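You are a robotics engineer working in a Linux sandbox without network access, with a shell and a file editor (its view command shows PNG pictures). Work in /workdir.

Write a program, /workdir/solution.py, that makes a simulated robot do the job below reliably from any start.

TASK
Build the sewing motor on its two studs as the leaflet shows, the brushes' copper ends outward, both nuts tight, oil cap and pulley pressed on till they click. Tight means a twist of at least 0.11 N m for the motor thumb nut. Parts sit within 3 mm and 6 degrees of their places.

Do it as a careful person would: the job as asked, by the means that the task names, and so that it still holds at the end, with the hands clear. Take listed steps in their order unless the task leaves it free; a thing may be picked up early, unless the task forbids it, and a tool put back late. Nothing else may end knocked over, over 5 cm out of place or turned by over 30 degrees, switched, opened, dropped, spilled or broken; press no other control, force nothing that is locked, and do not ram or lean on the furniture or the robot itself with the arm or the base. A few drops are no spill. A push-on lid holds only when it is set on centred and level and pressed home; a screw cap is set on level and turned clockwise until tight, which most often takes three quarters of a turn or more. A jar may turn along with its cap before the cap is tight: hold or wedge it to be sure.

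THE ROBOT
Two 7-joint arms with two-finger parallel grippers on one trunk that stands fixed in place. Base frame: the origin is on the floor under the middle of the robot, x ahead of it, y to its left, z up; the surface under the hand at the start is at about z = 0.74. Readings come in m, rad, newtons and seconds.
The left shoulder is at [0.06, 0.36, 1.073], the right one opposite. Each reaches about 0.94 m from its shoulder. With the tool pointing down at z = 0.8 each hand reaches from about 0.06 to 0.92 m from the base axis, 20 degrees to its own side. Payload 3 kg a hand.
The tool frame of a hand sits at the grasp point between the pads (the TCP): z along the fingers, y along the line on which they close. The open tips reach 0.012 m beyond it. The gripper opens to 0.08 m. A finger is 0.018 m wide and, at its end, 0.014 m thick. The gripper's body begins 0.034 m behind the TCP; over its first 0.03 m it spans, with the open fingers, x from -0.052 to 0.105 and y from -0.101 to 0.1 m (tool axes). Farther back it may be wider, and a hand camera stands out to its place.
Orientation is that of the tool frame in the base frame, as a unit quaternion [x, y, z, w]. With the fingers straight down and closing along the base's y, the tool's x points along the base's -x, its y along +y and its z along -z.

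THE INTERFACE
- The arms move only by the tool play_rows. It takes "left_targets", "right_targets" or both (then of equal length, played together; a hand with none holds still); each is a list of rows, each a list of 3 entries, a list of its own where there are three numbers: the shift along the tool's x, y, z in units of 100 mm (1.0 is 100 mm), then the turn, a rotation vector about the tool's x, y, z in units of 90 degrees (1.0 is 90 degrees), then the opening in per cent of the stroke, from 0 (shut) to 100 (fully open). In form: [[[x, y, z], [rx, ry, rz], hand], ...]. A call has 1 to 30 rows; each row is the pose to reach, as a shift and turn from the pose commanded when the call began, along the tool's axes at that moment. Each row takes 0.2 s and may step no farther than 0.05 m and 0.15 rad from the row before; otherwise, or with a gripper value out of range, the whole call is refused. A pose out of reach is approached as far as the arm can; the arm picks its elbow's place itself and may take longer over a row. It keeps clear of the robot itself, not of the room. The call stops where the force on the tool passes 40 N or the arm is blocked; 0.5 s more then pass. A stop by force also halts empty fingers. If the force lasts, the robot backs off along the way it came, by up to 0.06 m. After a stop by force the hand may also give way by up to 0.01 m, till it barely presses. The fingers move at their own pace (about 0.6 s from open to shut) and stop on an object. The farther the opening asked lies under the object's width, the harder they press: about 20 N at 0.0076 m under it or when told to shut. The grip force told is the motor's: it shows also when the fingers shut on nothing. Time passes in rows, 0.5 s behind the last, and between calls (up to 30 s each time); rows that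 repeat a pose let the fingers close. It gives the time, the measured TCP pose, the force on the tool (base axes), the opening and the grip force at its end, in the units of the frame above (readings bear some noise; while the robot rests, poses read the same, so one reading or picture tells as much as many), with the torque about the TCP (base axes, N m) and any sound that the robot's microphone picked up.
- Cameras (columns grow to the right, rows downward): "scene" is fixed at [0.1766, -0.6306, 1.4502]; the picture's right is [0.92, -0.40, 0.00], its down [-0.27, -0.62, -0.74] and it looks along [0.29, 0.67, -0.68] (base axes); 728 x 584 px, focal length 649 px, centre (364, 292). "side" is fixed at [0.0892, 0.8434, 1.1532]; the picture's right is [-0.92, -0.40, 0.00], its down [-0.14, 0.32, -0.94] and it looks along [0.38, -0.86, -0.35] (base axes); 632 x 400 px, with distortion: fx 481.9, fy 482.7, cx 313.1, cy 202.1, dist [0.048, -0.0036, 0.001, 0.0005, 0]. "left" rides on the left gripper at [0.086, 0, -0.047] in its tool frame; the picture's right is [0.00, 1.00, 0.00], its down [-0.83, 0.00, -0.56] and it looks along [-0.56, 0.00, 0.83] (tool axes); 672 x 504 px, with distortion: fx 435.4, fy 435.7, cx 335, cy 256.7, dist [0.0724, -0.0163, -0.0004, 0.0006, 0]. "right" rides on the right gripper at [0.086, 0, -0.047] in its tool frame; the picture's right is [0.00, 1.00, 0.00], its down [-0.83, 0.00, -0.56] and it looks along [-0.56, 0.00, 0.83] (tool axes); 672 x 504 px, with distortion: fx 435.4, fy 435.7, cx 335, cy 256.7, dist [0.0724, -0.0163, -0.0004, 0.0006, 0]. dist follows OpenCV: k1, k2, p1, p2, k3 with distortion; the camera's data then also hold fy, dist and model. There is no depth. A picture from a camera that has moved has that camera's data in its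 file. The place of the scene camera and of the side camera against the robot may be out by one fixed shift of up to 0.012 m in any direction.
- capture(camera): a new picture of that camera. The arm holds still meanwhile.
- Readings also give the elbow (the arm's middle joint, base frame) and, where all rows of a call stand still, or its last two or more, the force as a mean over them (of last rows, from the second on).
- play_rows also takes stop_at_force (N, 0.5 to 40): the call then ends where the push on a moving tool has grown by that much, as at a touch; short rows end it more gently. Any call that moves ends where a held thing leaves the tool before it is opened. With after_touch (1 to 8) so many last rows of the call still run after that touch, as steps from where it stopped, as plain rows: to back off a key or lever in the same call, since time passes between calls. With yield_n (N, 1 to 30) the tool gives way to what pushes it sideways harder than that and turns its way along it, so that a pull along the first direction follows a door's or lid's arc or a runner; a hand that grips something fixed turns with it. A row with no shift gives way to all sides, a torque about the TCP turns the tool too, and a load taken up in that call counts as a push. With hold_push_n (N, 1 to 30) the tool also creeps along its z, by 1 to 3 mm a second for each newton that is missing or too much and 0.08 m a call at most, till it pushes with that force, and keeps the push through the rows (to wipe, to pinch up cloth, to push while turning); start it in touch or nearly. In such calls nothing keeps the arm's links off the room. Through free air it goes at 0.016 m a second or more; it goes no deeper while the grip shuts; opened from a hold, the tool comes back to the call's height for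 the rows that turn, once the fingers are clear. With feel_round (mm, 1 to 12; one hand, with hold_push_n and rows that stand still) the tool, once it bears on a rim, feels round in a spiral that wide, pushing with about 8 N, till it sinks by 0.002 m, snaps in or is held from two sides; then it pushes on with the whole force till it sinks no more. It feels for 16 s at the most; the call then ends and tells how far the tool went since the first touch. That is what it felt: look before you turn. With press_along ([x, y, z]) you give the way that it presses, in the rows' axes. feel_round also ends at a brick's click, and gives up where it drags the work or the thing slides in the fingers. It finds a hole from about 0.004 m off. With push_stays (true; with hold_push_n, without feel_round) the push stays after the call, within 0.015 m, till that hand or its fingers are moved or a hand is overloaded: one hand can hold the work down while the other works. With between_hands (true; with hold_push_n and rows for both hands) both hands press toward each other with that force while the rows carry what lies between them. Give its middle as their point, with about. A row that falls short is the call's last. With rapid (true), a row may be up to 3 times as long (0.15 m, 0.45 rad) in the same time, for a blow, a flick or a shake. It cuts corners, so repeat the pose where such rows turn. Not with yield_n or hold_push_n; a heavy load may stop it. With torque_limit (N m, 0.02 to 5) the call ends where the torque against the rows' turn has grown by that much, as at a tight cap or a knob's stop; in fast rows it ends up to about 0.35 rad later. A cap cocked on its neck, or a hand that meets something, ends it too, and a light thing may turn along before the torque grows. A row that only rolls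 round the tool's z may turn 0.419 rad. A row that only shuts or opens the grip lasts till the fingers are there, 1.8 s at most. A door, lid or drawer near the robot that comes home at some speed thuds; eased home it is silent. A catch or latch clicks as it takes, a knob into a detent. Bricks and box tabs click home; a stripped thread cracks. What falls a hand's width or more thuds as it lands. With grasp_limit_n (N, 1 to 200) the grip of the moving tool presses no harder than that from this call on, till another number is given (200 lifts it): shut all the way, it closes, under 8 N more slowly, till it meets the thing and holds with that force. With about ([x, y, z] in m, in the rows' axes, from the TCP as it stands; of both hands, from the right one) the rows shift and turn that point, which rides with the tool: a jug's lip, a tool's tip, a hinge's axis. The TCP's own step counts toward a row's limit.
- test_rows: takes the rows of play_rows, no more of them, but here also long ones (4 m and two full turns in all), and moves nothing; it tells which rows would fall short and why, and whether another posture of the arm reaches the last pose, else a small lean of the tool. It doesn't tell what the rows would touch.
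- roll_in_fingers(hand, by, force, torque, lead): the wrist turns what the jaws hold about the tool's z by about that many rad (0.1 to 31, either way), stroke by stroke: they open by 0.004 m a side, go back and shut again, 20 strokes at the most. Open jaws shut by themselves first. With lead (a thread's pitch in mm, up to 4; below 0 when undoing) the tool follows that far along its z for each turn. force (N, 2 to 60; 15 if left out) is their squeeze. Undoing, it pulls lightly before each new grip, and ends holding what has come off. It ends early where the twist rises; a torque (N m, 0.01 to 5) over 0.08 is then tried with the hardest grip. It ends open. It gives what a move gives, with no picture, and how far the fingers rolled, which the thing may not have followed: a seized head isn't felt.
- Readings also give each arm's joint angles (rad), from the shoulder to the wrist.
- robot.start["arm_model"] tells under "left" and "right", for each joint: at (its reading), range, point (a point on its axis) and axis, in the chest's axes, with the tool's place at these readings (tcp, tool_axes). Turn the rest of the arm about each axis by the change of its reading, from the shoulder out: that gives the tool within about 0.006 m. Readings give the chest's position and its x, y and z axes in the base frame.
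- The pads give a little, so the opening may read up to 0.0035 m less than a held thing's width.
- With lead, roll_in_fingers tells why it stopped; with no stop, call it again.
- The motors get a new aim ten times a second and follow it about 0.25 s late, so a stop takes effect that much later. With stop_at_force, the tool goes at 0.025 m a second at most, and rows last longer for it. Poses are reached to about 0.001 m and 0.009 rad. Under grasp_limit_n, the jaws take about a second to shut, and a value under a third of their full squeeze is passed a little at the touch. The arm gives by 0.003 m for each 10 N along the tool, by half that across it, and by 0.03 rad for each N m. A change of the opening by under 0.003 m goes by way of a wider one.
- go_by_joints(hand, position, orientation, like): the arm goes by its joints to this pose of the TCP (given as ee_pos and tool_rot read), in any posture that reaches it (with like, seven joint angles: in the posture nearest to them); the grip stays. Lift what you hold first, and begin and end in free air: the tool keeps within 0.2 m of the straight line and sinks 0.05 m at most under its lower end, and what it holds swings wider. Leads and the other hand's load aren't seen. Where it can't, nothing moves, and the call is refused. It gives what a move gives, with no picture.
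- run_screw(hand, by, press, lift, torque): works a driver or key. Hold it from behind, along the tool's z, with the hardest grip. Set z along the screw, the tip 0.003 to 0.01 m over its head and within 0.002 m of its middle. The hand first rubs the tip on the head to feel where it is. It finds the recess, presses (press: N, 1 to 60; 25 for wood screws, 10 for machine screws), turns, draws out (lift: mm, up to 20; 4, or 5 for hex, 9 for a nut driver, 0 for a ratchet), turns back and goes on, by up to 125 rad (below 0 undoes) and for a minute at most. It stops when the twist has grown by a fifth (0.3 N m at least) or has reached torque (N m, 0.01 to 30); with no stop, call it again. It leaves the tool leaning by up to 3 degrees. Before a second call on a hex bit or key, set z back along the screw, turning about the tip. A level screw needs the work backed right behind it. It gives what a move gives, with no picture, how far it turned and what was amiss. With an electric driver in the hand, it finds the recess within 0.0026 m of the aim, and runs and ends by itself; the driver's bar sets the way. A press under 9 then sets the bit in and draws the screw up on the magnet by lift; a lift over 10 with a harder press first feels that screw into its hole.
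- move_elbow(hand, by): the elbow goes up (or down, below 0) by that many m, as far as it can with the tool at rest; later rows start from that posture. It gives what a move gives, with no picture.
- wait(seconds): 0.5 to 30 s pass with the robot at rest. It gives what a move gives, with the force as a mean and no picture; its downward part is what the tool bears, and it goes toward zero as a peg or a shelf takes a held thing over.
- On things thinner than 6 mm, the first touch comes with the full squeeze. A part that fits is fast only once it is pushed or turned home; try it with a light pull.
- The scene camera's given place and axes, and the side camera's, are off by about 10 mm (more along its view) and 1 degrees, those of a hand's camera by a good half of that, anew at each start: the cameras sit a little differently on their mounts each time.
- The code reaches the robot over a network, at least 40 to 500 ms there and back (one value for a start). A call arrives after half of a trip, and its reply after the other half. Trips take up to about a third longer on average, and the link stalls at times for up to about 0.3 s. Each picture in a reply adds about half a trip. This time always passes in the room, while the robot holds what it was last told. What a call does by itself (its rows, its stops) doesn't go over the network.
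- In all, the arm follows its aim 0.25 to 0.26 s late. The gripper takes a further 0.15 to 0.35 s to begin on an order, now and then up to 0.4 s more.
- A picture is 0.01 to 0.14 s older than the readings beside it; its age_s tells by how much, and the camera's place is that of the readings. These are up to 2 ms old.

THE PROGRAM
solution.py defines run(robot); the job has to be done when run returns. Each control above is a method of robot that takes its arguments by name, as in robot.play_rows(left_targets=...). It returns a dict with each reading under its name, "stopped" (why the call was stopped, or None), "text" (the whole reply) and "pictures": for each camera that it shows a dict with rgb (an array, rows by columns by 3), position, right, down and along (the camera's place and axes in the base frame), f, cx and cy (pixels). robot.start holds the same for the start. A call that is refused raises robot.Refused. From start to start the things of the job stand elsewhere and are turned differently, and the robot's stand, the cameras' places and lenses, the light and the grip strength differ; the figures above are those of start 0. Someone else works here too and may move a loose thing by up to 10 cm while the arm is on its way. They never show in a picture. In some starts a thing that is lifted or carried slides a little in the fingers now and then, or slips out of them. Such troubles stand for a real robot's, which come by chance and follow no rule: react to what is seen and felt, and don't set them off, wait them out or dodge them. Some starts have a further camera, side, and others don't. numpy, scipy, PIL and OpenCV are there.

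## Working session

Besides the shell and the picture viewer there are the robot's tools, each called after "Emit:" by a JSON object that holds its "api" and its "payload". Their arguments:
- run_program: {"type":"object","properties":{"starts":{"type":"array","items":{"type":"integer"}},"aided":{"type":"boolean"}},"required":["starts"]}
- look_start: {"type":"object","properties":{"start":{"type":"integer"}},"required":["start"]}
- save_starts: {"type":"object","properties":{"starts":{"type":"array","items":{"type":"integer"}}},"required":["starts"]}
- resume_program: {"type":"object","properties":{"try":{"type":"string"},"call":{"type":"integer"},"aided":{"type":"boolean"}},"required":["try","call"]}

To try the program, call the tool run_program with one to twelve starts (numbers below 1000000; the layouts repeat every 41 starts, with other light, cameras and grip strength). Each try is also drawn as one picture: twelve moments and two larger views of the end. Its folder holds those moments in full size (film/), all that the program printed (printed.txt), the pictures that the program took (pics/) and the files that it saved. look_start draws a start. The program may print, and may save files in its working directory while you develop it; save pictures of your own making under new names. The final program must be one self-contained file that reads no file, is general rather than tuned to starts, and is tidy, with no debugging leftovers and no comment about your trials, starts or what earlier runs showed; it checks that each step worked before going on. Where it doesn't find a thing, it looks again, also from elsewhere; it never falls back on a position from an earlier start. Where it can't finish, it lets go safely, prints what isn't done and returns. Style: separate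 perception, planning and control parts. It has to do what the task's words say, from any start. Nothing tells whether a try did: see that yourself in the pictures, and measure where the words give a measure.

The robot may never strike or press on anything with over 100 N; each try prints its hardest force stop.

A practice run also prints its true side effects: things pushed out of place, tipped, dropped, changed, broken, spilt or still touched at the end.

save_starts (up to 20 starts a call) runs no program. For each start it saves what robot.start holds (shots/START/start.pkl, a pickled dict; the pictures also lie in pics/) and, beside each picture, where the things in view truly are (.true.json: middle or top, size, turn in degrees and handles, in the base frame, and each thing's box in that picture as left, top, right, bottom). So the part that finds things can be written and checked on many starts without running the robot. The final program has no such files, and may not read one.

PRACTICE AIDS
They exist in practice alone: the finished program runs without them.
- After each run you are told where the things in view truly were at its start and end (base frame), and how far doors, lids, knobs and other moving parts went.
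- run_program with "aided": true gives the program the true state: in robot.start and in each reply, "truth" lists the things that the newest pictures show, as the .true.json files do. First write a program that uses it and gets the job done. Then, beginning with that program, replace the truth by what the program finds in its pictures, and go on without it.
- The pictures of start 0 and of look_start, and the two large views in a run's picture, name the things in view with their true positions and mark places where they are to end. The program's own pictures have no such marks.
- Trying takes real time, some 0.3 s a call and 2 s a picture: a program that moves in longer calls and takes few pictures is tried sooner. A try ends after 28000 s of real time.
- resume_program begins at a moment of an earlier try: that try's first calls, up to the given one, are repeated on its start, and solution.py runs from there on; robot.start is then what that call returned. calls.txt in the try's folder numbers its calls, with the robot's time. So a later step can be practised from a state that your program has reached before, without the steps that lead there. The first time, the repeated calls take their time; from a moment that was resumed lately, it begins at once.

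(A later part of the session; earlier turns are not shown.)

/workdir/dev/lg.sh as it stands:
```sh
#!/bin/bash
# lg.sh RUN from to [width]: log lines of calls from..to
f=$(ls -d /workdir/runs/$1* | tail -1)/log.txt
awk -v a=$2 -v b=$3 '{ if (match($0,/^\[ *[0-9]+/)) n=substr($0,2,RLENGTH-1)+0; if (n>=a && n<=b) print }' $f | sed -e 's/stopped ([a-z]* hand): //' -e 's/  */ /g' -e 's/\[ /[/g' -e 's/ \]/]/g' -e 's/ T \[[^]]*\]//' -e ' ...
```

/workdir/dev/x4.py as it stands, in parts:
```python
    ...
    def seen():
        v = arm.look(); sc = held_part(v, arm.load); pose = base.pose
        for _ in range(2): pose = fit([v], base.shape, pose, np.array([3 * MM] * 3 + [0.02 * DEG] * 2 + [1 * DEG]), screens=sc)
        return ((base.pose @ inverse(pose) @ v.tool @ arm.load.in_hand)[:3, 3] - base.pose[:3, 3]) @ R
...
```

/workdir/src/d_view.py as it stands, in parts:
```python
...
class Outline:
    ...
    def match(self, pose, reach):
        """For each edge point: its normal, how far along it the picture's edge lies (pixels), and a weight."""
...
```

```bash
cd /workdir; grep -n "== first nut\|== second nut\|== pulley" runs/037_start226/log.txt runs/037_start238/log.txt; bash dev/lg.sh 037_start226 1080 1240 220
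```

```text
runs/037_start226/log.txt:325:[ 769 1179] == first nut real 1967
runs/037_start226/log.txt:339:[ 808 1239] == first nut real 2053
runs/037_start226/log.txt:349:[ 840 1286] == first nut real 2112
runs/037_start226/log.txt:408:[1066 1725] == second nut real 3621
runs/037_start226/log.txt:416:[1087 1758] == second nut real 3665
runs/037_start226/log.txt:471:[1242 2042] == second nut real 4462
runs/037_start226/log.txt:485:[1311 2217] == second nut real 4664
runs/037_start226/log.txt:495:[1360 2369] == second nut real 4856
runs/037_start238/log.txt:292:[ 707 1091] == first nut real 1907
runs/037_start238/log.txt:374:[1000 1687] == second nut real 4229
runs/037_start238/log.txt:381:[1014 1709] == second nut real 4260
runs/037_start238/log.txt:391:[1041 1752] == second nut real 4337
[1083 1751] load m0.62 w16.9 SLID [0.1 0. 0.5] 1.6 deg 
[1083 1751] > let_go
[1085 1755] . z16.0 F [-0.1 -0.5 0.6] stopped in row 8 (right hand): FORCE; lies on the row's line, as far along as t
[1087 1758] == second nut real 3665
[1087 1758] > examine thumb nut at [361.8 121.2 7.] tilt 0 yaw -120 m0.00 []
[1094 1769] identify 2 thumb nut at [361.6 122.2 7.] tilt 0 yaw 0 m0.78 moved [-0.2 1. 0.]
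[1094 1769] plan right thumb nut lean 0 head 0 c0.1 open+14 
[1098 1774] resight thumb nut at [361.5 122.3 6.9] tilt 0 yaw -2 m0.74 moved [-0.1 0.1 -0.]
[1104 1782] gripped w16.6 in hand [0.5 -0. 15.8] vs [0.5 -0.3 16.3] m0.55 grip 22.6 
[1109 1788] load m0.70 w16.6 
[1109 1788] miss(tool) [-0.5 0.4] z189.9 pose-aim [0.1 -0.5 0.1] base [553.7 114.9] -23.41 m0.42 F [0.13 -0.05 -0.18]
[1111 1792] pushed True in 1 short 0.1 F [-0.2 0.4 0.2]
[1113 1793] load m0.68 w16.6 
[1113 1793] miss(tool) [-1. -0.9] z165.0 pose-aim [0.6 0.4 -0.2] base [553.3 114.9] -23.86 m0.38 F [0.06 -0.24 0.01]
[1116 1796] load m0.67 w16.6 
[1116 1796] miss(tool) [0. 0.8] z164.0 pose-aim [0.1 -0.4 0.8] base [553. 114.9] -23.58 m0.37 F [0.05 0.31 -0.34]
[1119 1800] load m0.68 w16.6 
[1119 1800] miss(tool) [-1.1 -0.] z164.4 pose-aim [1.5 -0.3 0.4] base [553.3 114.8] -23.71 m0.36 F [-0.28 -0.14 -0.21]
[1122 1803] load m0.67 w16.6 
[1122 1803] miss(tool) [1.4 -0.1] z163.8 pose-aim [0.7 -0.1 1.] base [553.9 113.9] -24.52 m0.33 F [-0.21 -0.13 -0.17]
[1125 1807] load m0.72 w16.6 SLID [0.4 0. 1.1] 0.6 deg 
[1125 1807] miss(tool) [-1.9 -0.4] z164.5 pose-aim [1.3 0.3 0.3] base [553. 114.7] -23.82 m0.39 F [-0.12 -0.03 -0.39]
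[1128 1810] load m0.71 w16.6 
[1128 1810] miss(tool) [0.9 0.5] z164.5 pose-aim [0.3 -0.4 0.3] base [553.3 114.8] -23.65 m0.40 F [-0.03 0.04 0.08]
[1131 1813] load m0.70 w16.6 
[1131 1813] miss(tool) [-0.4 -0.2] z164.8 pose-aim [0.5 0. -0.] base [552.7 114.3] -24.88 m0.40 F [0.19 0.05 -0.48]
[1132 1816] . z157.0 F [0.2 -0.4 -0.8] stopped in row 2 (right hand): FORCE; lies on the row's line, as far along as t
[1132 1816] pushed True in 1 short 0.6 F [0.2 -0.4 -0.8]
[1132 1816] > round_nut
[1137 1825] > round_nut
[1142 1834] > round_nut
[1147 1844] > round_nut
[1152 1854] > round_nut
[1157 1864] > round_nut
[1162 1876] > round_nut
[1167 1888] > round_nut
[1172 1899] > round_nut
[1177 1910] > round_nut
[1182 1922] > round_nut
[1187 1933] > round_nut
[1192 1944] ~ limit 0.080 rows 10 stopped in row 8 ( w17.1 g23.1 F [-5.8 -2.8 -0.7] []
[1192 1944] > round_nut
[1197 1953] > round_nut
[1202 1963] ~ limit 0.080 rows 10 stopped in row 7 ( w16.9 g22.5 F [-6.8 -0.6 -0.9] []
[1202 1963] > round_nut
[1207 1973] > round_nut
[1212 1983] ~ limit 0.080 rows 10 stopped in row 7 ( w17.0 g22.9 F [-6.9 -1.6 -0.9] []
[1212 1983] > round_nut
[1216 1990] > round_nut
[1220 1997] > round_nut
[1224 2004] second nut: the fingers lost the second nut
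[1230 2014] seated thumb nut at [524.4 126.2 141.4] tilt 0 yaw -24 m0.02 off [-0. 0. -0.5]
[1233 2021] seated thumb nut at [524.3 126.2 143.5] tilt 1 yaw -24 m0.03 off [-0.1 -0. 1.6]
[1233 2021] second nut: the second nut isn't in its place
[1233 2021] > look_near
[1236 2026] refresh 1 views: missing [] new ['thumb nut at [454.2 152.7 8.9] tilt 90 yaw 95 m0.32 ']
[1239 2032] refresh 2 views: missing [] new ['thumb nut at [359.3 58.5 8.9] tilt 90 yaw -60 m0.31 ']
```

```bash
cd /workdir; export OMP_NUM_THREADS=1 OPENBLAS_NUM_THREADS=1; bash dev/lg.sh 037_start226 840 1066 200; ls runs/037_start226/looks | tr '\n' ' ' | sed 's/.pkl//g' | cut -c900-; python dev/lk.py 037_start226 1135o 1190o 1219o 1230o
```

```text
[840 1286] refresh 2 views: missing [] new ['thumb nut at [354.1 30.5 8.9] tilt 90 yaw -150 m0.47 ']
[840 1286] == first nut real 2112
[840 1286] > examine thumb nut at [354.1 30.5 8.9] tilt 90 yaw -150 m0.47 []
[846 1297] identify 2 thumb nut at [354.3 30.5 8.9] tilt 90 yaw 32 m0.60 moved [0.2 -0.1 -0.]
[846 1297] plan right thumb nut lean -0 head -15 c0.2 open+14 
[851 1304] resight thumb nut at [567. -98. 6.9] tilt 0 yaw -0 m0.81 moved [0. -0.1 -0.]
[857 1312] gripped w16.9 in hand [0.2 -0. 16.] vs [0.2 0.4 16.5] m0.64 grip 23.0 
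[862 1319] load m0.70 w16.9 
[862 1319] miss(tool) [0.2 -0.2] z190.7 pose-aim [0.5 0.2 -0.7] base [512.6 113.1] 12.83 m0.47 F [-0.04 0.04 -0.14]
[864 1324] pushed True in 1 short 0.7 F [-0.3 0. 0.]
[866 1325] load m0.69 w16.9 
[866 1325] miss(tool) [-1.2 0.4] z165.3 pose-aim [1. 0. -0.3] base [512. 113.] 12.29 m0.51 F [-0.15 -0.07 -0.13]
[869 1328] load m0.69 w16.9 
[869 1328] miss(tool) [-0.1 1.3] z164.6 pose-aim [0.7 -0.6 0.4] base [511.9 112.5] 12.12 m0.48 F [0.01 0.04 -0.31]
[872 1332] load m0.69 w16.9 
[872 1332] miss(tool) [0.4 -0.1] z165.1 pose-aim [0.2 -0.5 -0.1] base [511.7 112.7] 12.13 m0.48 F [0.04 0.31 -0.2]
[873 1334] . z156.1 F [3.1 2.5 0.4] stopped in row 3 (right hand): FORCE; lies on the row's line, as far along as t
[873 1334] pushed True in 1 short 0.6 F [3.1 2.5 0.4]
[873 1334] > round_nut
[878 1343] > round_nut
[883 1352] > round_nut
[888 1362] > round_nut
[893 1372] > round_nut
[898 1382] > round_nut
[903 1392] > round_nut
[908 1402] > round_nut
[913 1412] > round_nut
[918 1423] > round_nut
[923 1433] > round_nut
[928 1442] > round_nut
[933 1453] > round_nut
[938 1463] > round_nut
[943 1474] > round_nut
[948 1483] > round_nut
[953 1493] > round_nut
[958 1503] > round_nut
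[963 1514] > round_nut
[968 1524] > round_nut
[973 1534] > round_nut
[978 1544] > round_nut
[983 1554] > round_nut
[988 1564] > round_nut
[993 1573] > round_nut
[998 1583] > round_nut
[1003 1593] > round_nut
[1008 1603] > round_nut
[1013 1613] > round_nut
[1018 1623] > round_nut
[1023 1633] > round_nut
[1028 1643] > round_nut
[1033 1654] > round_nut
[1038 1664] > round_nut
[1043 1674] > round_nut
[1048 1683] ~ limit 0.080 rows 10 stopped in row 3 ( w16.7 g23.0 F [0.5 -0.2 0.7] []
[1050 1688] ~ limit 0.080 rows 10 stopped in row 4 ( w17.1 g22.6 F [0.3 1.5 0.8] []
[1052 1700] ~ limit 0.140 rows 20 ran w16.7 g22.9 F [-1. 3.2 0.] []
[1052 1700] > round_nut
[1057 1708] ~ limit 0.140 rows 20 stopped in row 6 ( w17.1 g23.1 F [0.3 0.9 -0.1] []
[1059 1716] ~ limit 0.140 rows 20 stopped in row 8 ( w17.0 g22.9 F [-0.5 1.5 0.4] []
[1066 1725] seated thumb nut at [577.8 103.9 141.7] tilt 0 yaw -24 m0.64 off [-0. -0.3 -0.3]
[1066 1725] == second nut real 3621
[1066 1725] plan right thumb nut lean -29 head 32 c6.3 open+14 PUT lean 47 tilt 14 at [362.6 122.6]
 0869 0872 0876 0881 0886 0891 0896 0901 0906 0911 0916 0921 0926 0931 0936 0941 0946 0951 0956 0961 0966 0971 0976 0981 0986 0991 0996 1001 1006 1011 1016 1021 1026 1031 1036 1041 1046 1055 1065 1070 1077 1083 1091 1094 1098 1104 1109 1113 1116 1119 1122 1125 1128 1131 1135 1140 1145 1150 1155 1160 1165 1170 1175 1180 1185 1190 1195 1200 1205 1210 1215 1219 1223 1230 1233 1236 1239 1242 1245 1248 1251 1254 1258 1261 1264 1267 1270 1273 1277 1280 1283 1286 1289 1292 1295 1298 1302 1305 1308 1311 1315 1320 1325 1329 1332 1335 1338 1341 1344 1347 1351 1354 1357 1360 1364 1368 1373 1378 1381 1384 1387 1390 1393 1396 1400 1403 1406 1409 
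```

View /tmp/m.png

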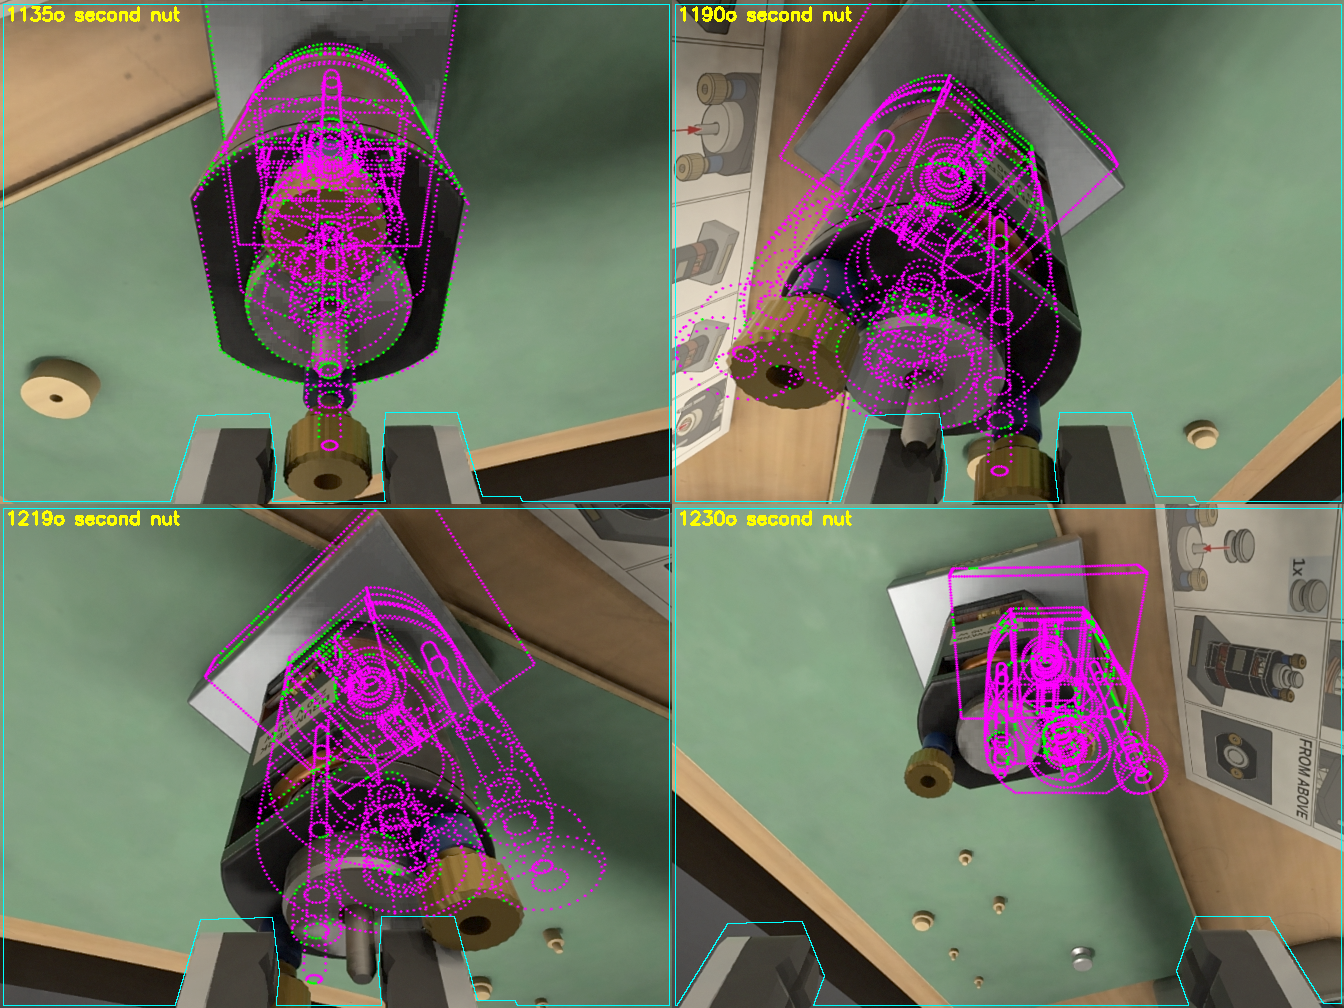

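```bash
cd /workdir; cat > dev/basemove.sh <<'EOF'
#!/bin/bash
# base place at the first nut, second nut, pulley; strokes
for d in /workdir/runs/$1*; do echo -n "$(basename $d): "; awk '/== first nut/{s="n1"} /== second nut/{s="n2"} /== pulley/{s="p"} /== lower bush/{s="0"} /miss\(tool\)/{ if (s!="" && !(s in seen)) { seen[s]=1; match($0,/base \[[^]]*\] [-0-9.]*/); printf "%s %s | ", s, substr($0,RSTART+5,RLENGTH-5) } } /round_nut/{r++} END{print "round_nut", r}' $d/log.txt | sed 's/  */ /g'; done
EOF
bash dev/basemove.sh 036; bash dev/basemove.sh 037; bash dev/lg.sh 037_start238 1000 1260 200 | grep -v round_nut
```

```text
036_start126: 0 [336.4 -3.9] 163.43 | n1 [336.2 -4.3] 163.20 | n2 [335.2 -4.7] 163.79 | round_nut 
036_start128: 0 [416.1 80.3] 28.61 | n1 [415.9 80.1] 27.96 | round_nut 
036_start155: 0 [553.2 57.2] 9.41 | n1 [552.1 57.6] 8.69 | round_nut 
036_start167: 0 [336.1 -3.7] 163.54 | n1 [336.1 -3.6] 163.31 | n2 [334.2 -3.9] 164.88 | round_nut 
036_start168: 0 [479.1 71.9] 143.91 | round_nut 
036_start183: 0 [387.1 67.9] 69.63 | n1 [387.3 67.8] 69.89 | n2 [387.3 68.5] 69.45 | p [387.5 68. ] 68.95 | round_nut 
036_start184: 0 [385.9 71.9] 63.37 | round_nut 
036_start199: round_nut 
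036_start200: round_nut 
036_start201: round_nut 
036_start202: round_nut 
036_start203: round_nut 
037_start208: 0 [336. -3.9] 163.65 | n1 [335.4 -4. ] 163.32 | n2 [312. -0.6] 149.49 | p [322. -16.9] 128.77 | round_nut 47
037_start209: 0 [479.1 72.2] 144.06 | n1 [479.3 72.7] 144.15 | n2 [463.8 78.6] 131.46 | p [468.9 75.8] 129.39 | round_nut 37
037_start210: 0 [415.6 80.3] 28.70 | round_nut 
037_start212: 0 [536. 6.3] 89.23 | n1 [536.3 6.2] 89.56 | n2 [534.2 14.5] 82.77 | p [535.4 5.3] 79.05 | round_nut 40
037_start218: 0 [408. 61.3] 118.17 | n1 [408.4 61.3] 117.99 | n2 [397. 78.] 103.50 | p [404.1 64.8] 92.12 | round_nut 45
037_start220: 0 [544.7 55.1] 175.88 | n1 [545.2 55.6] 175.65 | n2 [544.4 55.2] 174.20 | p [569.6 46.9] 151.17 | round_nut 31
037_start223: 0 [455.1 -59.9] 90.20 | n1 [455.2 -59.5] 90.08 | n2 [450.6 -55.3] 89.58 | p [453.6 -73.4] 76.59 | round_nut 43
037_start225: 0 [385.9 71.9] 63.32 | n1 [386.1 71.7] 63.40 | n2 [391.2 91. ] 48.22 | p [386.8 81.9] 43.52 | round_nut 41
037_start226: 0 [515. 119.3] 7.58 | n1 [512.6 113.1] 12.83 | n2 [553.7 114.9] -23.41 | round_nut 55
037_start227: 0 [506.1 10. ] 173.75 | n1 [505.4 10.3] 173.51 | n2 [494.1 4.8] 172.26 | p [512. 6.4] 161.35 | round_nut 49
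037_start238: 0 [381.3 18.5] 53.94 | n1 [381.6 18.3] 54.59 | n2 [397.6 63.5] 41.41 | round_nut 80
037_start241: 0 [435. 77.] 44.73 | n1 [435. 77.] 45.79 | n2 [445.9 91.1] 29.07 | p [433. 82.8] 20.59 | round_nut 47
[1000 1687] seated thumb nut at [417.1 81.3 141.7] tilt 0 yaw 42 m0.75 off [-0.3 0.4 -0.2]
[1000 1687] == second nut real 4229
[1000 1687] plan right thumb nut lean 0 head 120 c3.8 open+5 PUT lean 0 tilt 0 at [532.1 -68.6]
[1005 1696] resight thumb nut at [463.1 -375.7 -5.1] tilt 0 yaw -0 m0.64 moved [-0.1 0.1 -0.]
[1007 1699] . z12.4 F [-0.3 -0.4 0.9] stopped in row 5 (right hand): FORCE; lies on the row's line, as far along as t
[1008 1701] second nut: the fingers didn't get round the thumb nut
[1009 1702] > look_near
[1014 1709] refresh 1 views: missing [] new []
[1014 1709] == second nut real 4260
[1014 1709] > examine thumb nut at [463.1 -375.7 -5.1] tilt 0 yaw -0 m0.64 []
[1020 1722] identify 2 thumb nut at [463.2 -375.7 -5.] tilt 0 yaw 0 m0.72 moved [0.1 -0.1 0.]
[1020 1722] plan right thumb nut lean -0 head -60 c5.6 open+5 PUT lean -0 tilt 0 at [532.1 -68.7]
[1024 1729] resight thumb nut at [463.3 -376. -5.1] tilt 0 yaw 1 m0.77 moved [0.1 -0.3 -0.]
[1031 1738] gripped w17.3 in hand [-7.1 -0.1 11.9] vs [-7.1 -0.7 12.5] m0.67 grip 27.2 
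[1032 1740] > set_down
[1037 1746] load m0.66 w17.3 
[1037 1746] > let_go
[1039 1750] . z12.4 F [-0.3 -0.9 0.2] stopped in row 8 (right hand): FORCE; lies on the row's line, as far along as t
[1041 1752] == second nut real 4337
[1041 1752] > examine thumb nut at [532.1 -68.7 7.] tilt 0 yaw -30 m0.00 []
[1048 1762] identify 2 thumb nut at [532.3 -68.2 7.] tilt 0 yaw -0 m0.76 moved [0.2 0.4 0.]
[1048 1762] plan right thumb nut lean 0 head 30 c0.1 open+14 
[1052 1768] resight thumb nut at [532.1 -68.6 6.9] tilt 0 yaw -0 m0.71 moved [-0.2 -0.4 -0.]
[1058 1775] gripped w16.9 in hand [-0.2 -0. 16.2] vs [-0.2 -0.3 16.6] m0.67 grip 27.1 
[1063 1786] load m0.65 w16.9 
[1063 1786] miss(tool) [-0.4 0.4] z189.8 pose-aim [0.3 -0.2 0.2] base [397.6 63.5] 41.41 m0.61 F [-0.38 -0.04 -0.23]
[1065 1789] pushed True in 1 short -0.3 F [-0.3 0.3 -0.2]
[1067 1791] load m0.70 w16.9 
[1067 1791] miss(tool) [0.2 -0.7] z165.0 pose-aim [0.2 0.4 0.2] base [397.7 63.4] 41.40 m0.55 F [0.01 0.17 -0.27]
[1070 1794] load m0.64 w16.9 
[1070 1794] miss(tool) [-0.3 0.3] z164.6 pose-aim [0.7 0.2 0.6] base [397.4 63.5] 41.46 m0.59 F [0. -0.03 -0.16]
[1071 1796] . z155.9 F [1.5 1.9 -3.4] stopped in row 3 (right hand): FORCE; lies on the row's line, as far along as t
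[1071 1796] pushed True in 1 short 0.2 F [1.5 1.9 -3.4]
[1241 2148] ~ limit 0.080 rows 10 stopped in row 3 ( w17.2 g27.1 F [-1.5 -2.3 0.7] []
[1243 2154] ~ limit 0.080 rows 10 stopped in row 6 ( w16.6 g27.2 F [-0.1 -0.3 0.6] []
[1245 2157] REAL TIME OUT
[1246 2157] REAL TIME OUT
[1246 2157] Traceback (most recent call last):
 File "solution.py", line 2800, in build
 if not builder.complete(step):
 ~~~~~~~~~~~~~~~~^^^^^^
 File "solution.py", line 2764, in complete
 if self.attempt(step):
 ~~~~~~~~~~~~^^^^^^
 File "solution.py", line 2911, in g
 try: return f(*a, **k)
 ~^^^^^^^^^
 File "solution.py", line 2873, in g
 r = f(*a, **k)
 File "solution.py", line 2782, in attempt
 return bool(parts) and self.transfer(plan_step(self.room, self.bench.arms, self.motor, step, parts), step)
 ~~~~~~~~~~~~~^^^^^^^^^^^^^^^^^^^^^^^^^^^^^^^^^^^^^^^^^^^^^^^^^^^^^^^^^^^^^^^^^^^^^^
 File "solution.py", line 2728, in transfer
 self.fit(plan.arm, step)
 ~~~~~~~~^^^^^^^^^^^^^^^^
 File "solution.py", line 2694, in fit
 felt = self.insert(arm, step)
 File "solution.py", line 2623, in insert
 self.screw_down(arm, step)
 ~~~~~~~~~~~~~~~^^^^^^^^^^^
 File "solution.py", line 2666, in screw_down
 if seated and (sum(stopped_by(TIGHTER, 40 * DEG, 2 * DEG) for _ in range(3)) > 1 or stopped_by(TIGHT, 40 * DEG, 2 * DEG)):
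 ~~~^^^^^^^^^^^^^^^^^^^^^^^^^^^^^^^^^^^^^^^^^^^^^^^^^^^^^^^^^^
 File "solution.py", line 2666, in <genexpr>
 if seated and (sum(stopped_by(TIGHTER, 40 * DEG, 2 * DEG) for _ in range(3)) > 1 or stopped_by(TIGHT, 40 * DEG, 2 * DEG)):
 ~~~~~~~~~~^^^^^^^^^^^^^^^^^^^^^^^^^^^^
 File "solution.py", line 2663, in stopped_by
 return not arm.play([(pose, 0) for pose in turned], torque_limit=twist)
 ~~~~~~~~^^^^^^^^^^^^^^^^^^^^^^^^^^^^^^^^^^^^^^^^^^^^^^^^^^^^
 File "solution.py", line 2125, in play
 self.read(self.robot.play_rows(**{self.side + "_targets": targets}, **options))
 ~~~~~~~~~~~~~~~~~~~~^^^^^^^^^^^^^^^^^^^^^^^^^^^^^^^^^^^^^^^^^^^^^^^^
 File "solution.py", line 2853, in g
 if time.time() - D.t0 > D.limit: print('REAL TIME OUT'); raise SystemExit
 ^^^^^^^^^^^^^^^^
SystemExit

During handling of the above exception, another exception occurred:

Traceback (most recent call last):
 File "solution.py", line 2931, in run
 else: _run(spy)
 ~~~~^^^^^
 File "solution.py", line 2816, in run
 return build(bench)
 File "solution.py", line 2803, in build
 builder.clear_away()
 ~~~~~~~~~~~~~~~~~~^^
 File "solution.py", line 2789, in clear_away
 self.free_hand(arm)
 ~~~~~~~~~~~~~~^^^^^
 File "solution.py", line 2549, in free_hand
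 arm.withdraw()
 ~~~~~~~~~~~~^^
 File "solution.py", line 2170, in withdraw
 self.grip(opening)
 ~~~~~~~~~^^^^^^^^^
 File "solution.py", line 2159, in grip
 self.play([(self.aim, opening)])
 ~~~~~~~~~^^^^^^^^^^^^^^^^^^^^^^^
 File "solution.py", line 2125, in play
 self.read(self.robot.play_rows(**{self.side + "_targets": targets}, **options))
 ~~~~~~~~~~~~~~~~~~~~^^^^^^^^^^^^^^^^^^^^^^^^^^^^^^^^^^^^^^^^^^^^^^^^
 File "solution.py", line 2853, in g
 if time.time() - D.t0 > D.limit: print('REAL TIME OUT'); raise SystemExit
 ^^^^^^^^^^^^^^^^
SystemExit

[1246 2157] END real 6010 cpu 199
[1250 2157] true folded red t-shirt [206. 690.8 -2.] tilt 0 yaw -103
[1250 2157] true sewing motor board [104.3 -19.6 1.] tilt 0 yaw -102
[1250 2157] true belt pulley [184.9 -354.9 8.] tilt 0 yaw -48
[1250 2157] true folded red t-shirt [195.2 688. 19.] tilt 0 yaw -101
[1250 2157] true bearing bush [-2.2 -1. 32.] tilt 0 yaw -114
[1250 2157] true felt oil wick [-2. 0. 35.] tilt 0 yaw -133
[1250 2157] true brush plate [-1. -0.2 50.] tilt 0 yaw 178
[1250 2157] true carbon brush [-2.6 -17.2 51.] tilt 0 yaw 178
[1250 2157] true carbon brush [-1.4 17.3 51.] tilt 0 yaw -2
[1250 2157] true lower end shield [-2. 0. 73.] tilt 0 yaw -2
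[1250 2157] true field stack [-2. 0. 82.] tilt 0 yaw -1
[1250 2157] true armature [-2.2 -1. 88.] tilt 0 yaw -111
[1250 2157] true cooling fan [-2.2 -1. 109.] tilt 0 yaw -75
[1250 2157] true upper end shield [-2.2 -1. 112.] tilt 0 yaw -2
[1250 2157] true bearing bush [-2.2 -1. 125.] tilt 0 yaw -170
[1250 2157] true felt oil wick [-2.4 -1.9 128.] tilt 0 yaw -153
[1250 2157] true stud sleeve [-28.4 0.6 130.] tilt 0 yaw -115
[1250 2157] true stud sleeve [24.3 -1.5 130.] tilt 0 yaw -105
[1250 2157] true oil cap [-2.4 -1.9 130.] tilt 0 yaw 19
[1250 2157] true motor thumb nut [-28.4 0.6 142.] tilt 0 yaw 93
[1250 2157] true motor thumb nut [25.3 -1.7 142.] tilt 0 yaw 21
```

```bash
cd /workdir; for d in runs/036* runs/037*; do echo -n "$(basename $d): "; awk '/pushed True/{p=$0} /== first nut|== second nut/{on=1} /limit 0.140/{ if(on){ match(p,/^\[ *[0-9]+ +[0-9]+/); a=substr(p,RSTART+1,RLENGTH-1); match($0,/^\[ *[0-9]+ +[0-9]+/); b=substr($0,RSTART+1,RLENGTH-1); split(a,A," "); split(b,B," "); printf "%d calls %d s r%d-> strokes %.0f | ", B[1]-A[1], B[2]-A[2], r, (B[1]-A[1]-3*r)/2; on=0; r=0} } /round_nut/{if(on) r++} END{print ""}' $d/log.txt; done; cat src/e3_track.py
```

```text
036_start126: 48 calls 145 s r0-> strokes 24 | 48 calls 149 s r0-> strokes 24 | 
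036_start128: 
036_start155: 48 calls 163 s r0-> strokes 24 | 
036_start167: 48 calls 151 s r0-> strokes 24 | 56 calls 192 s r0-> strokes 28 | 
036_start168: 
036_start183: 48 calls 145 s r0-> strokes 24 | 48 calls 140 s r0-> strokes 24 | 
036_start184: 
036_start199: 
036_start200: 
036_start201: 
036_start202: 
036_start203: 
037_start208: 139 calls 290 s r27-> strokes 29 | 108 calls 227 s r20-> strokes 24 | 
037_start209: 114 calls 229 s r20-> strokes 27 | 101 calls 204 s r17-> strokes 25 | 
037_start210: 
037_start212: 104 calls 210 s r18-> strokes 25 | 114 calls 222 s r22-> strokes 24 | 
037_start218: 137 calls 286 s r25-> strokes 31 | 112 calls 233 s r20-> strokes 26 | 
037_start220: 63 calls 153 s r5-> strokes 24 | 148 calls 287 s r26-> strokes 35 | 
037_start223: 96 calls 210 s r16-> strokes 24 | 139 calls 290 s r27-> strokes 29 | 
037_start225: 116 calls 237 s r20-> strokes 28 | 111 calls 213 s r21-> strokes 24 | 
037_start226: 179 calls 366 s r35-> strokes 37 | 
037_start227: 129 calls 245 s r25-> strokes 27 | 126 calls 232 s r24-> strokes 27 | 
037_start238: 240 calls 509 s r46-> strokes 51 | 
037_start241: 124 calls 238 s r24-> strokes 26 | 119 calls 236 s r23-> strokes 25 | 


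# ======================================================================================
# Perception: keeping track of what is known
# ======================================================================================

GRIPPED_SPREAD = np.array([0.02 * MM, 0.2 * MM, 1 * MM, 0.05 * DEG, 0.05 * DEG, 0.1 * DEG])
SEATED_SPREAD = np.array([0.3 * MM, 0.3 * MM, 3 * MM, 2 * DEG, 2 * DEG, 2 * DEG])
SLID_SPREAD = np.array([5 * MM, 0.2 * MM, 3 * MM, 0.2 * DEG, 8 * DEG, 0.3 * DEG])
LEANING_SPREAD = np.array([4 * MM, 4 * MM, 0.1 * MM, 4 * DEG, 4 * DEG, 0.1 * DEG])
SHAFT_END = Kind("shaft end", [Lathe([(0, 108, 0), (3.1, 108, 0), (3.1, 120.6), (1.9, 122), (0, 122)])], ["steel"])


def screens_for(room, part):
    """The parts that may hide some of this one."""
    return [other for other in room.parts if other is not part and other.kind is not EMPTY_PEG
            and np.linalg.norm(other.middle - part.middle) < other.shape.radius + part.shape.radius + 0.03]


def refit(views, part, reach, screens=(), spread=FLAT_SPREAD):
    """The part, at its own height, where the views show it within reach of its known place; with the merit of that."""
    near = sorted(seen_in(views, part.middle), key=lambda view: -view.scale_at(part.middle))[:3] or views[:1]
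    pose = shifted(part.pose, slid(near[0], part.shape, part.pose, reach)[1] - part.middle) if reach else part.pose
    found = Part(part.kind, fit(near, part.shape, pose, spread, screens=screens), part.on_peg, part.sure)
    found.merit = merit_of(near, found, screens)
    return found


def find_base(room, views, known=()):
    """The motor's base, from single views whose cameras need not be calibrated."""
    found = []
    for spot, view in likely_spots(BASE, busy_spots(room, views, known))[:10]:
        found += filter(None, [best_at(room, [view], BASE, spot, view, [])])
        if any(sighting.merit > SURE for sighting in found):
            break
    return best_of(found, LIKELY)


def find_pegged(room, views):
    """The parts on the board's own pegs; the board's pose is made to suit them."""
    places = np.array([place for _, place in PEGS]) * MM
    parts = [refit(views, Part(kind, room.board @ frame(place), on_peg=True), 0.006) for (kind, _), place in zip(PEGS, places)]
    seen = apply(inverse(room.board), [part.pose[:3, 3] for part in parts])
    good = np.array([part.merit > 0.35 for part in parts]) & (np.linalg.norm(seen - places, axis=1) < 0.008)
    if good.sum() >= 3:
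        a, b = places[good] - places[good].mean(0), seen[good] - seen[good].mean(0)
        change = upright((0, 0, 0), np.arctan2(np.cross(a, b)[:, 2].sum(), np.sum(a[:, :2] * b[:, :2])))
        room.board = room.board @ shifted(change, (seen[good].mean(0) - apply(change, places[good].mean(0))) * [1, 1, 0])
    return [part if ok else Part(part.kind, room.board @ frame(place), on_peg=True) for part, place, ok in zip(parts, places, good)]


def resight(room, view, part):
    """A part as a close view shows it, about where and as it is known to lie; None if the view doesn't bear that out."""
    if part.kind is ARMATURE and part.on_peg:
        pivot = room.berths[0].pose[:3, 3] + Z * STAND_DEPTH
        leans = [0 * X] + [turn(Z * bearing) @ X * lean for lean in np.array([3, 6, 9, 12]) * DEG
                           for bearing in np.arange(0, 6.2, min(0.8, 3 * DEG / lean))]
        poses = [frame(pivot, turn(lean)) @ frame(Z * -STAND_DEPTH) for lean in leans]
        poses.sort(key=lambda pose: -Outline.sketch(view, part.shape, pose).slide(pose, 2)[1])
        found = [refit([view], Part(ARMATURE, pose, on_peg=True), 0, spread=LEANING_SPREAD) for pose in poses[:4]]
    else:
        found = [refit([view], part, reach, screens_for(room, part)) for reach in (0.002, 0.006)]
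    return best_of(found, FAIR)


def identify(room, views, kinds, part):
    """What close views from several sides show at a part's place: it may be a look-alike, or lie another way."""
    screens, reach = screens_for(room, part), max(0.016, 0.6 * part.shape.radius)
    found = best_of(best_at(room, views, kind, part.middle, view, screens, reach) for kind in kinds for view in views)
    if len(views) > 2 and not best_of([found], SURE):
        found = best_of([found] + [tumbled_at(room, views, kind, part.middle, screens) for kind in kinds])
    return best_of([found], FAIR)


def find_tumbled(room, views, kind, known):
    """A part of a kind that leans on something or lies on the motor's base; None if the views show none."""
    tried, found = [], None
    for masks in (known, [part for part in known if part.kind is not BASE]):
        most = len(tried) + 3
        for spot, _ in likely_spots(kind, busy_spots(room, views, masks)):
            if len(tried) < most and all(np.linalg.norm(spot - other) > 0.012 + 0.4 * kind.shape.radius for other in tried):
                tried.append(spot)
                found = best_of([found, tumbled_at(room, views, kind, spot, known)], (FAIR + SURE) / 2)
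            if best_of([found], SURE):
                return found
    return found


def slide_between(shape, A, B):
    """How far a shape's middle shifts and its axis turns from one pose to another."""
    return np.linalg.norm(apply(A, shape.middle) - apply(B, shape.middle)), np.arccos(np.clip(A[:3, 2] @ B[:3, 2], -1, 1))


def risen(view, kind, in_hand, screens=()):
    """A held part's pose in the tool frame, moved up or down to where the view shows it."""
    across = unit(view.tool[:3, 1] * [1, 1, 0])
    axes = np.c_[np.cross(across, Z), across, Z]
    starts = [shifted(view.tool @ in_hand, Z * rise * MM) for rise in (0.3, 1.5, -0.9)]
    found = [Part(kind, fit([view], kind.shape, start, GRIPPED_SPREAD, axes, screens)) for start in starts]
    return inverse(view.tool) @ max(found, key=lambda part: edge_merit([view], part, screens)).pose


def measure_gripped(view, part, askew):
    """How a part that has just been gripped, and still lies on the ground, sits in the tool frame."""
    in_hand = inverse(view.tool) @ part.pose
    if askew:
        return in_hand
    across = inverse(in_hand)[:3, 1]
    if part.kind.period:
        across = across * [1, 1, 0] if abs(across[2]) < 0.5 else across
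        square = np.eye(3)[np.abs(across).argmax()] * np.sign(across[np.abs(across).argmax()])
        across = square if across @ square > np.cos(8 * DEG) else across
    else:
        across = across * [1, 1, 0]
    middle = apply(in_hand, part.shape.middle)
    R = swing(in_hand[:3, :3] @ across, Y) @ in_hand[:3, :3]
    return risen(view, part.kind, frame(middle * [1, 0, 1] - R @ part.shape.middle, R))


def measure_load(view, load, screens=()):
    """How a held part sits in the tool frame: as before, unless the view shows that it has slid."""
    def rated(in_hand):
        return edge_merit([view], Part(load.kind, view.tool @ in_hand), screens), in_hand

    def fitted(start):
        pose = fit([view], load.shape, view.tool @ start, SLID_SPREAD, view.tool[:3, :3], screens, (6, 4, 3, 2))
        return rated(inverse(view.tool) @ pose)

    kept = rated(load.in_hand)
    if kept[0] > 0.55:
        return load.in_hand
    starts = [frame([x, 0, z], turn(Y * pitch * DEG)) @ load.in_hand
              for x in np.arange(-6, 6.1, 2) * MM for z in np.arange(-2, 10.1, 2) * MM for pitch in (-16, -8, 0, 8, 16)]
    edges = Outline.of(view, load.shape, view.tool @ load.in_hand, screens, 120)
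    starts.sort(key=lambda start: -edges.slide(view.tool @ start, 2)[1])
    merit, in_hand = max(map(fitted, [load.in_hand] + starts[:5]), key=lambda result: result[0])
    moved = np.linalg.norm(edges.placed(view.tool @ in_hand)[0] - edges.placed(view.tool @ load.in_hand)[0], axis=1)
    if merit < max(kept[0] + 0.12, 0.3) or moved.mean() < 1.5:
        return load.in_hand
    sunk = rated(risen(view, load.kind, load.in_hand, screens))
    return sunk[1] if moved.mean() < 4 and sunk[0] > merit - 0.06 else in_hand


def held_part(view, load):
    return [Part(load.kind, view.tool @ load.in_hand)] if load else []


def measure_motor(view, motor, load=None):
    """Sets the motor to where a view shows its base; False if the view doesn't show it near its known place."""
    screens = [part for part in motor.parts[1:] if part.shape.radius > 0.016] + held_part(view, load)
    found = [refit([view], motor.base, reach, screens) for reach in (0, 0.012)]
    merit, _, base = max((edge_merit([view], base, screens), -k, base) for k, base in enumerate(found))
    if merit > 0.3:
        motor.move_to(frame([*base.pose[:2, 3], BOARD_Z], turn(Z * yaw_of(base.pose))))
    return merit > 0.3


def measure_plate(view, motor, load):
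    """Sets the brush plate, which has play on the studs, to where a view shows it."""
    plate = motor.last(PLATE)
    found = refit([view], plate, 0, [motor.base] + held_part(view, load))
    if found.merit > 0.3 and gap_between(found.pose, plate.pose)[0] < 0.002:
        plate.pose = found.pose


def measure_shaft(view, motor, load=None):
    """Sets the armature's lean to where a view shows the end of its shaft."""
    armature = motor.last(ARMATURE)
    foot = motor.base.pose @ frame(Z * 27 * MM)
    end = refit([view], Part(SHAFT_END, foot), 0.0025, held_part(view, load))
    if end.merit > 0.3 and gap_between(end.pose, foot)[0] < 0.0035:
        armature.pose = frame(foot[:3, 3], swing(Z, end.middle - foot[:3, 3]) @ foot[:3, :3])


def measure_seated(view, motor, step):
    """The part of a step, as a view shows it at or over its seat."""
    seat = motor.way_in(step)
    rises = [0, *np.arange(2 * MM, min(step.entry - seat[2, 3], 0.04) + 2 * MM, 2.5 * MM)]
    found = [Part(step.kind, shifted(seat, Z * rise)) for rise in rises]
    found[1:] = sorted(found[1:], key=lambda part: -Outline.of(view, part.shape, part.pose, most=120).slide(part.pose, 3)[1])[:3]
    found = [refit([view], part, 0, motor.parts, SEATED_SPREAD) for part in found]
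    return max(found, key=lambda part: part.merit + 0.04 * (part is found[0]))
```

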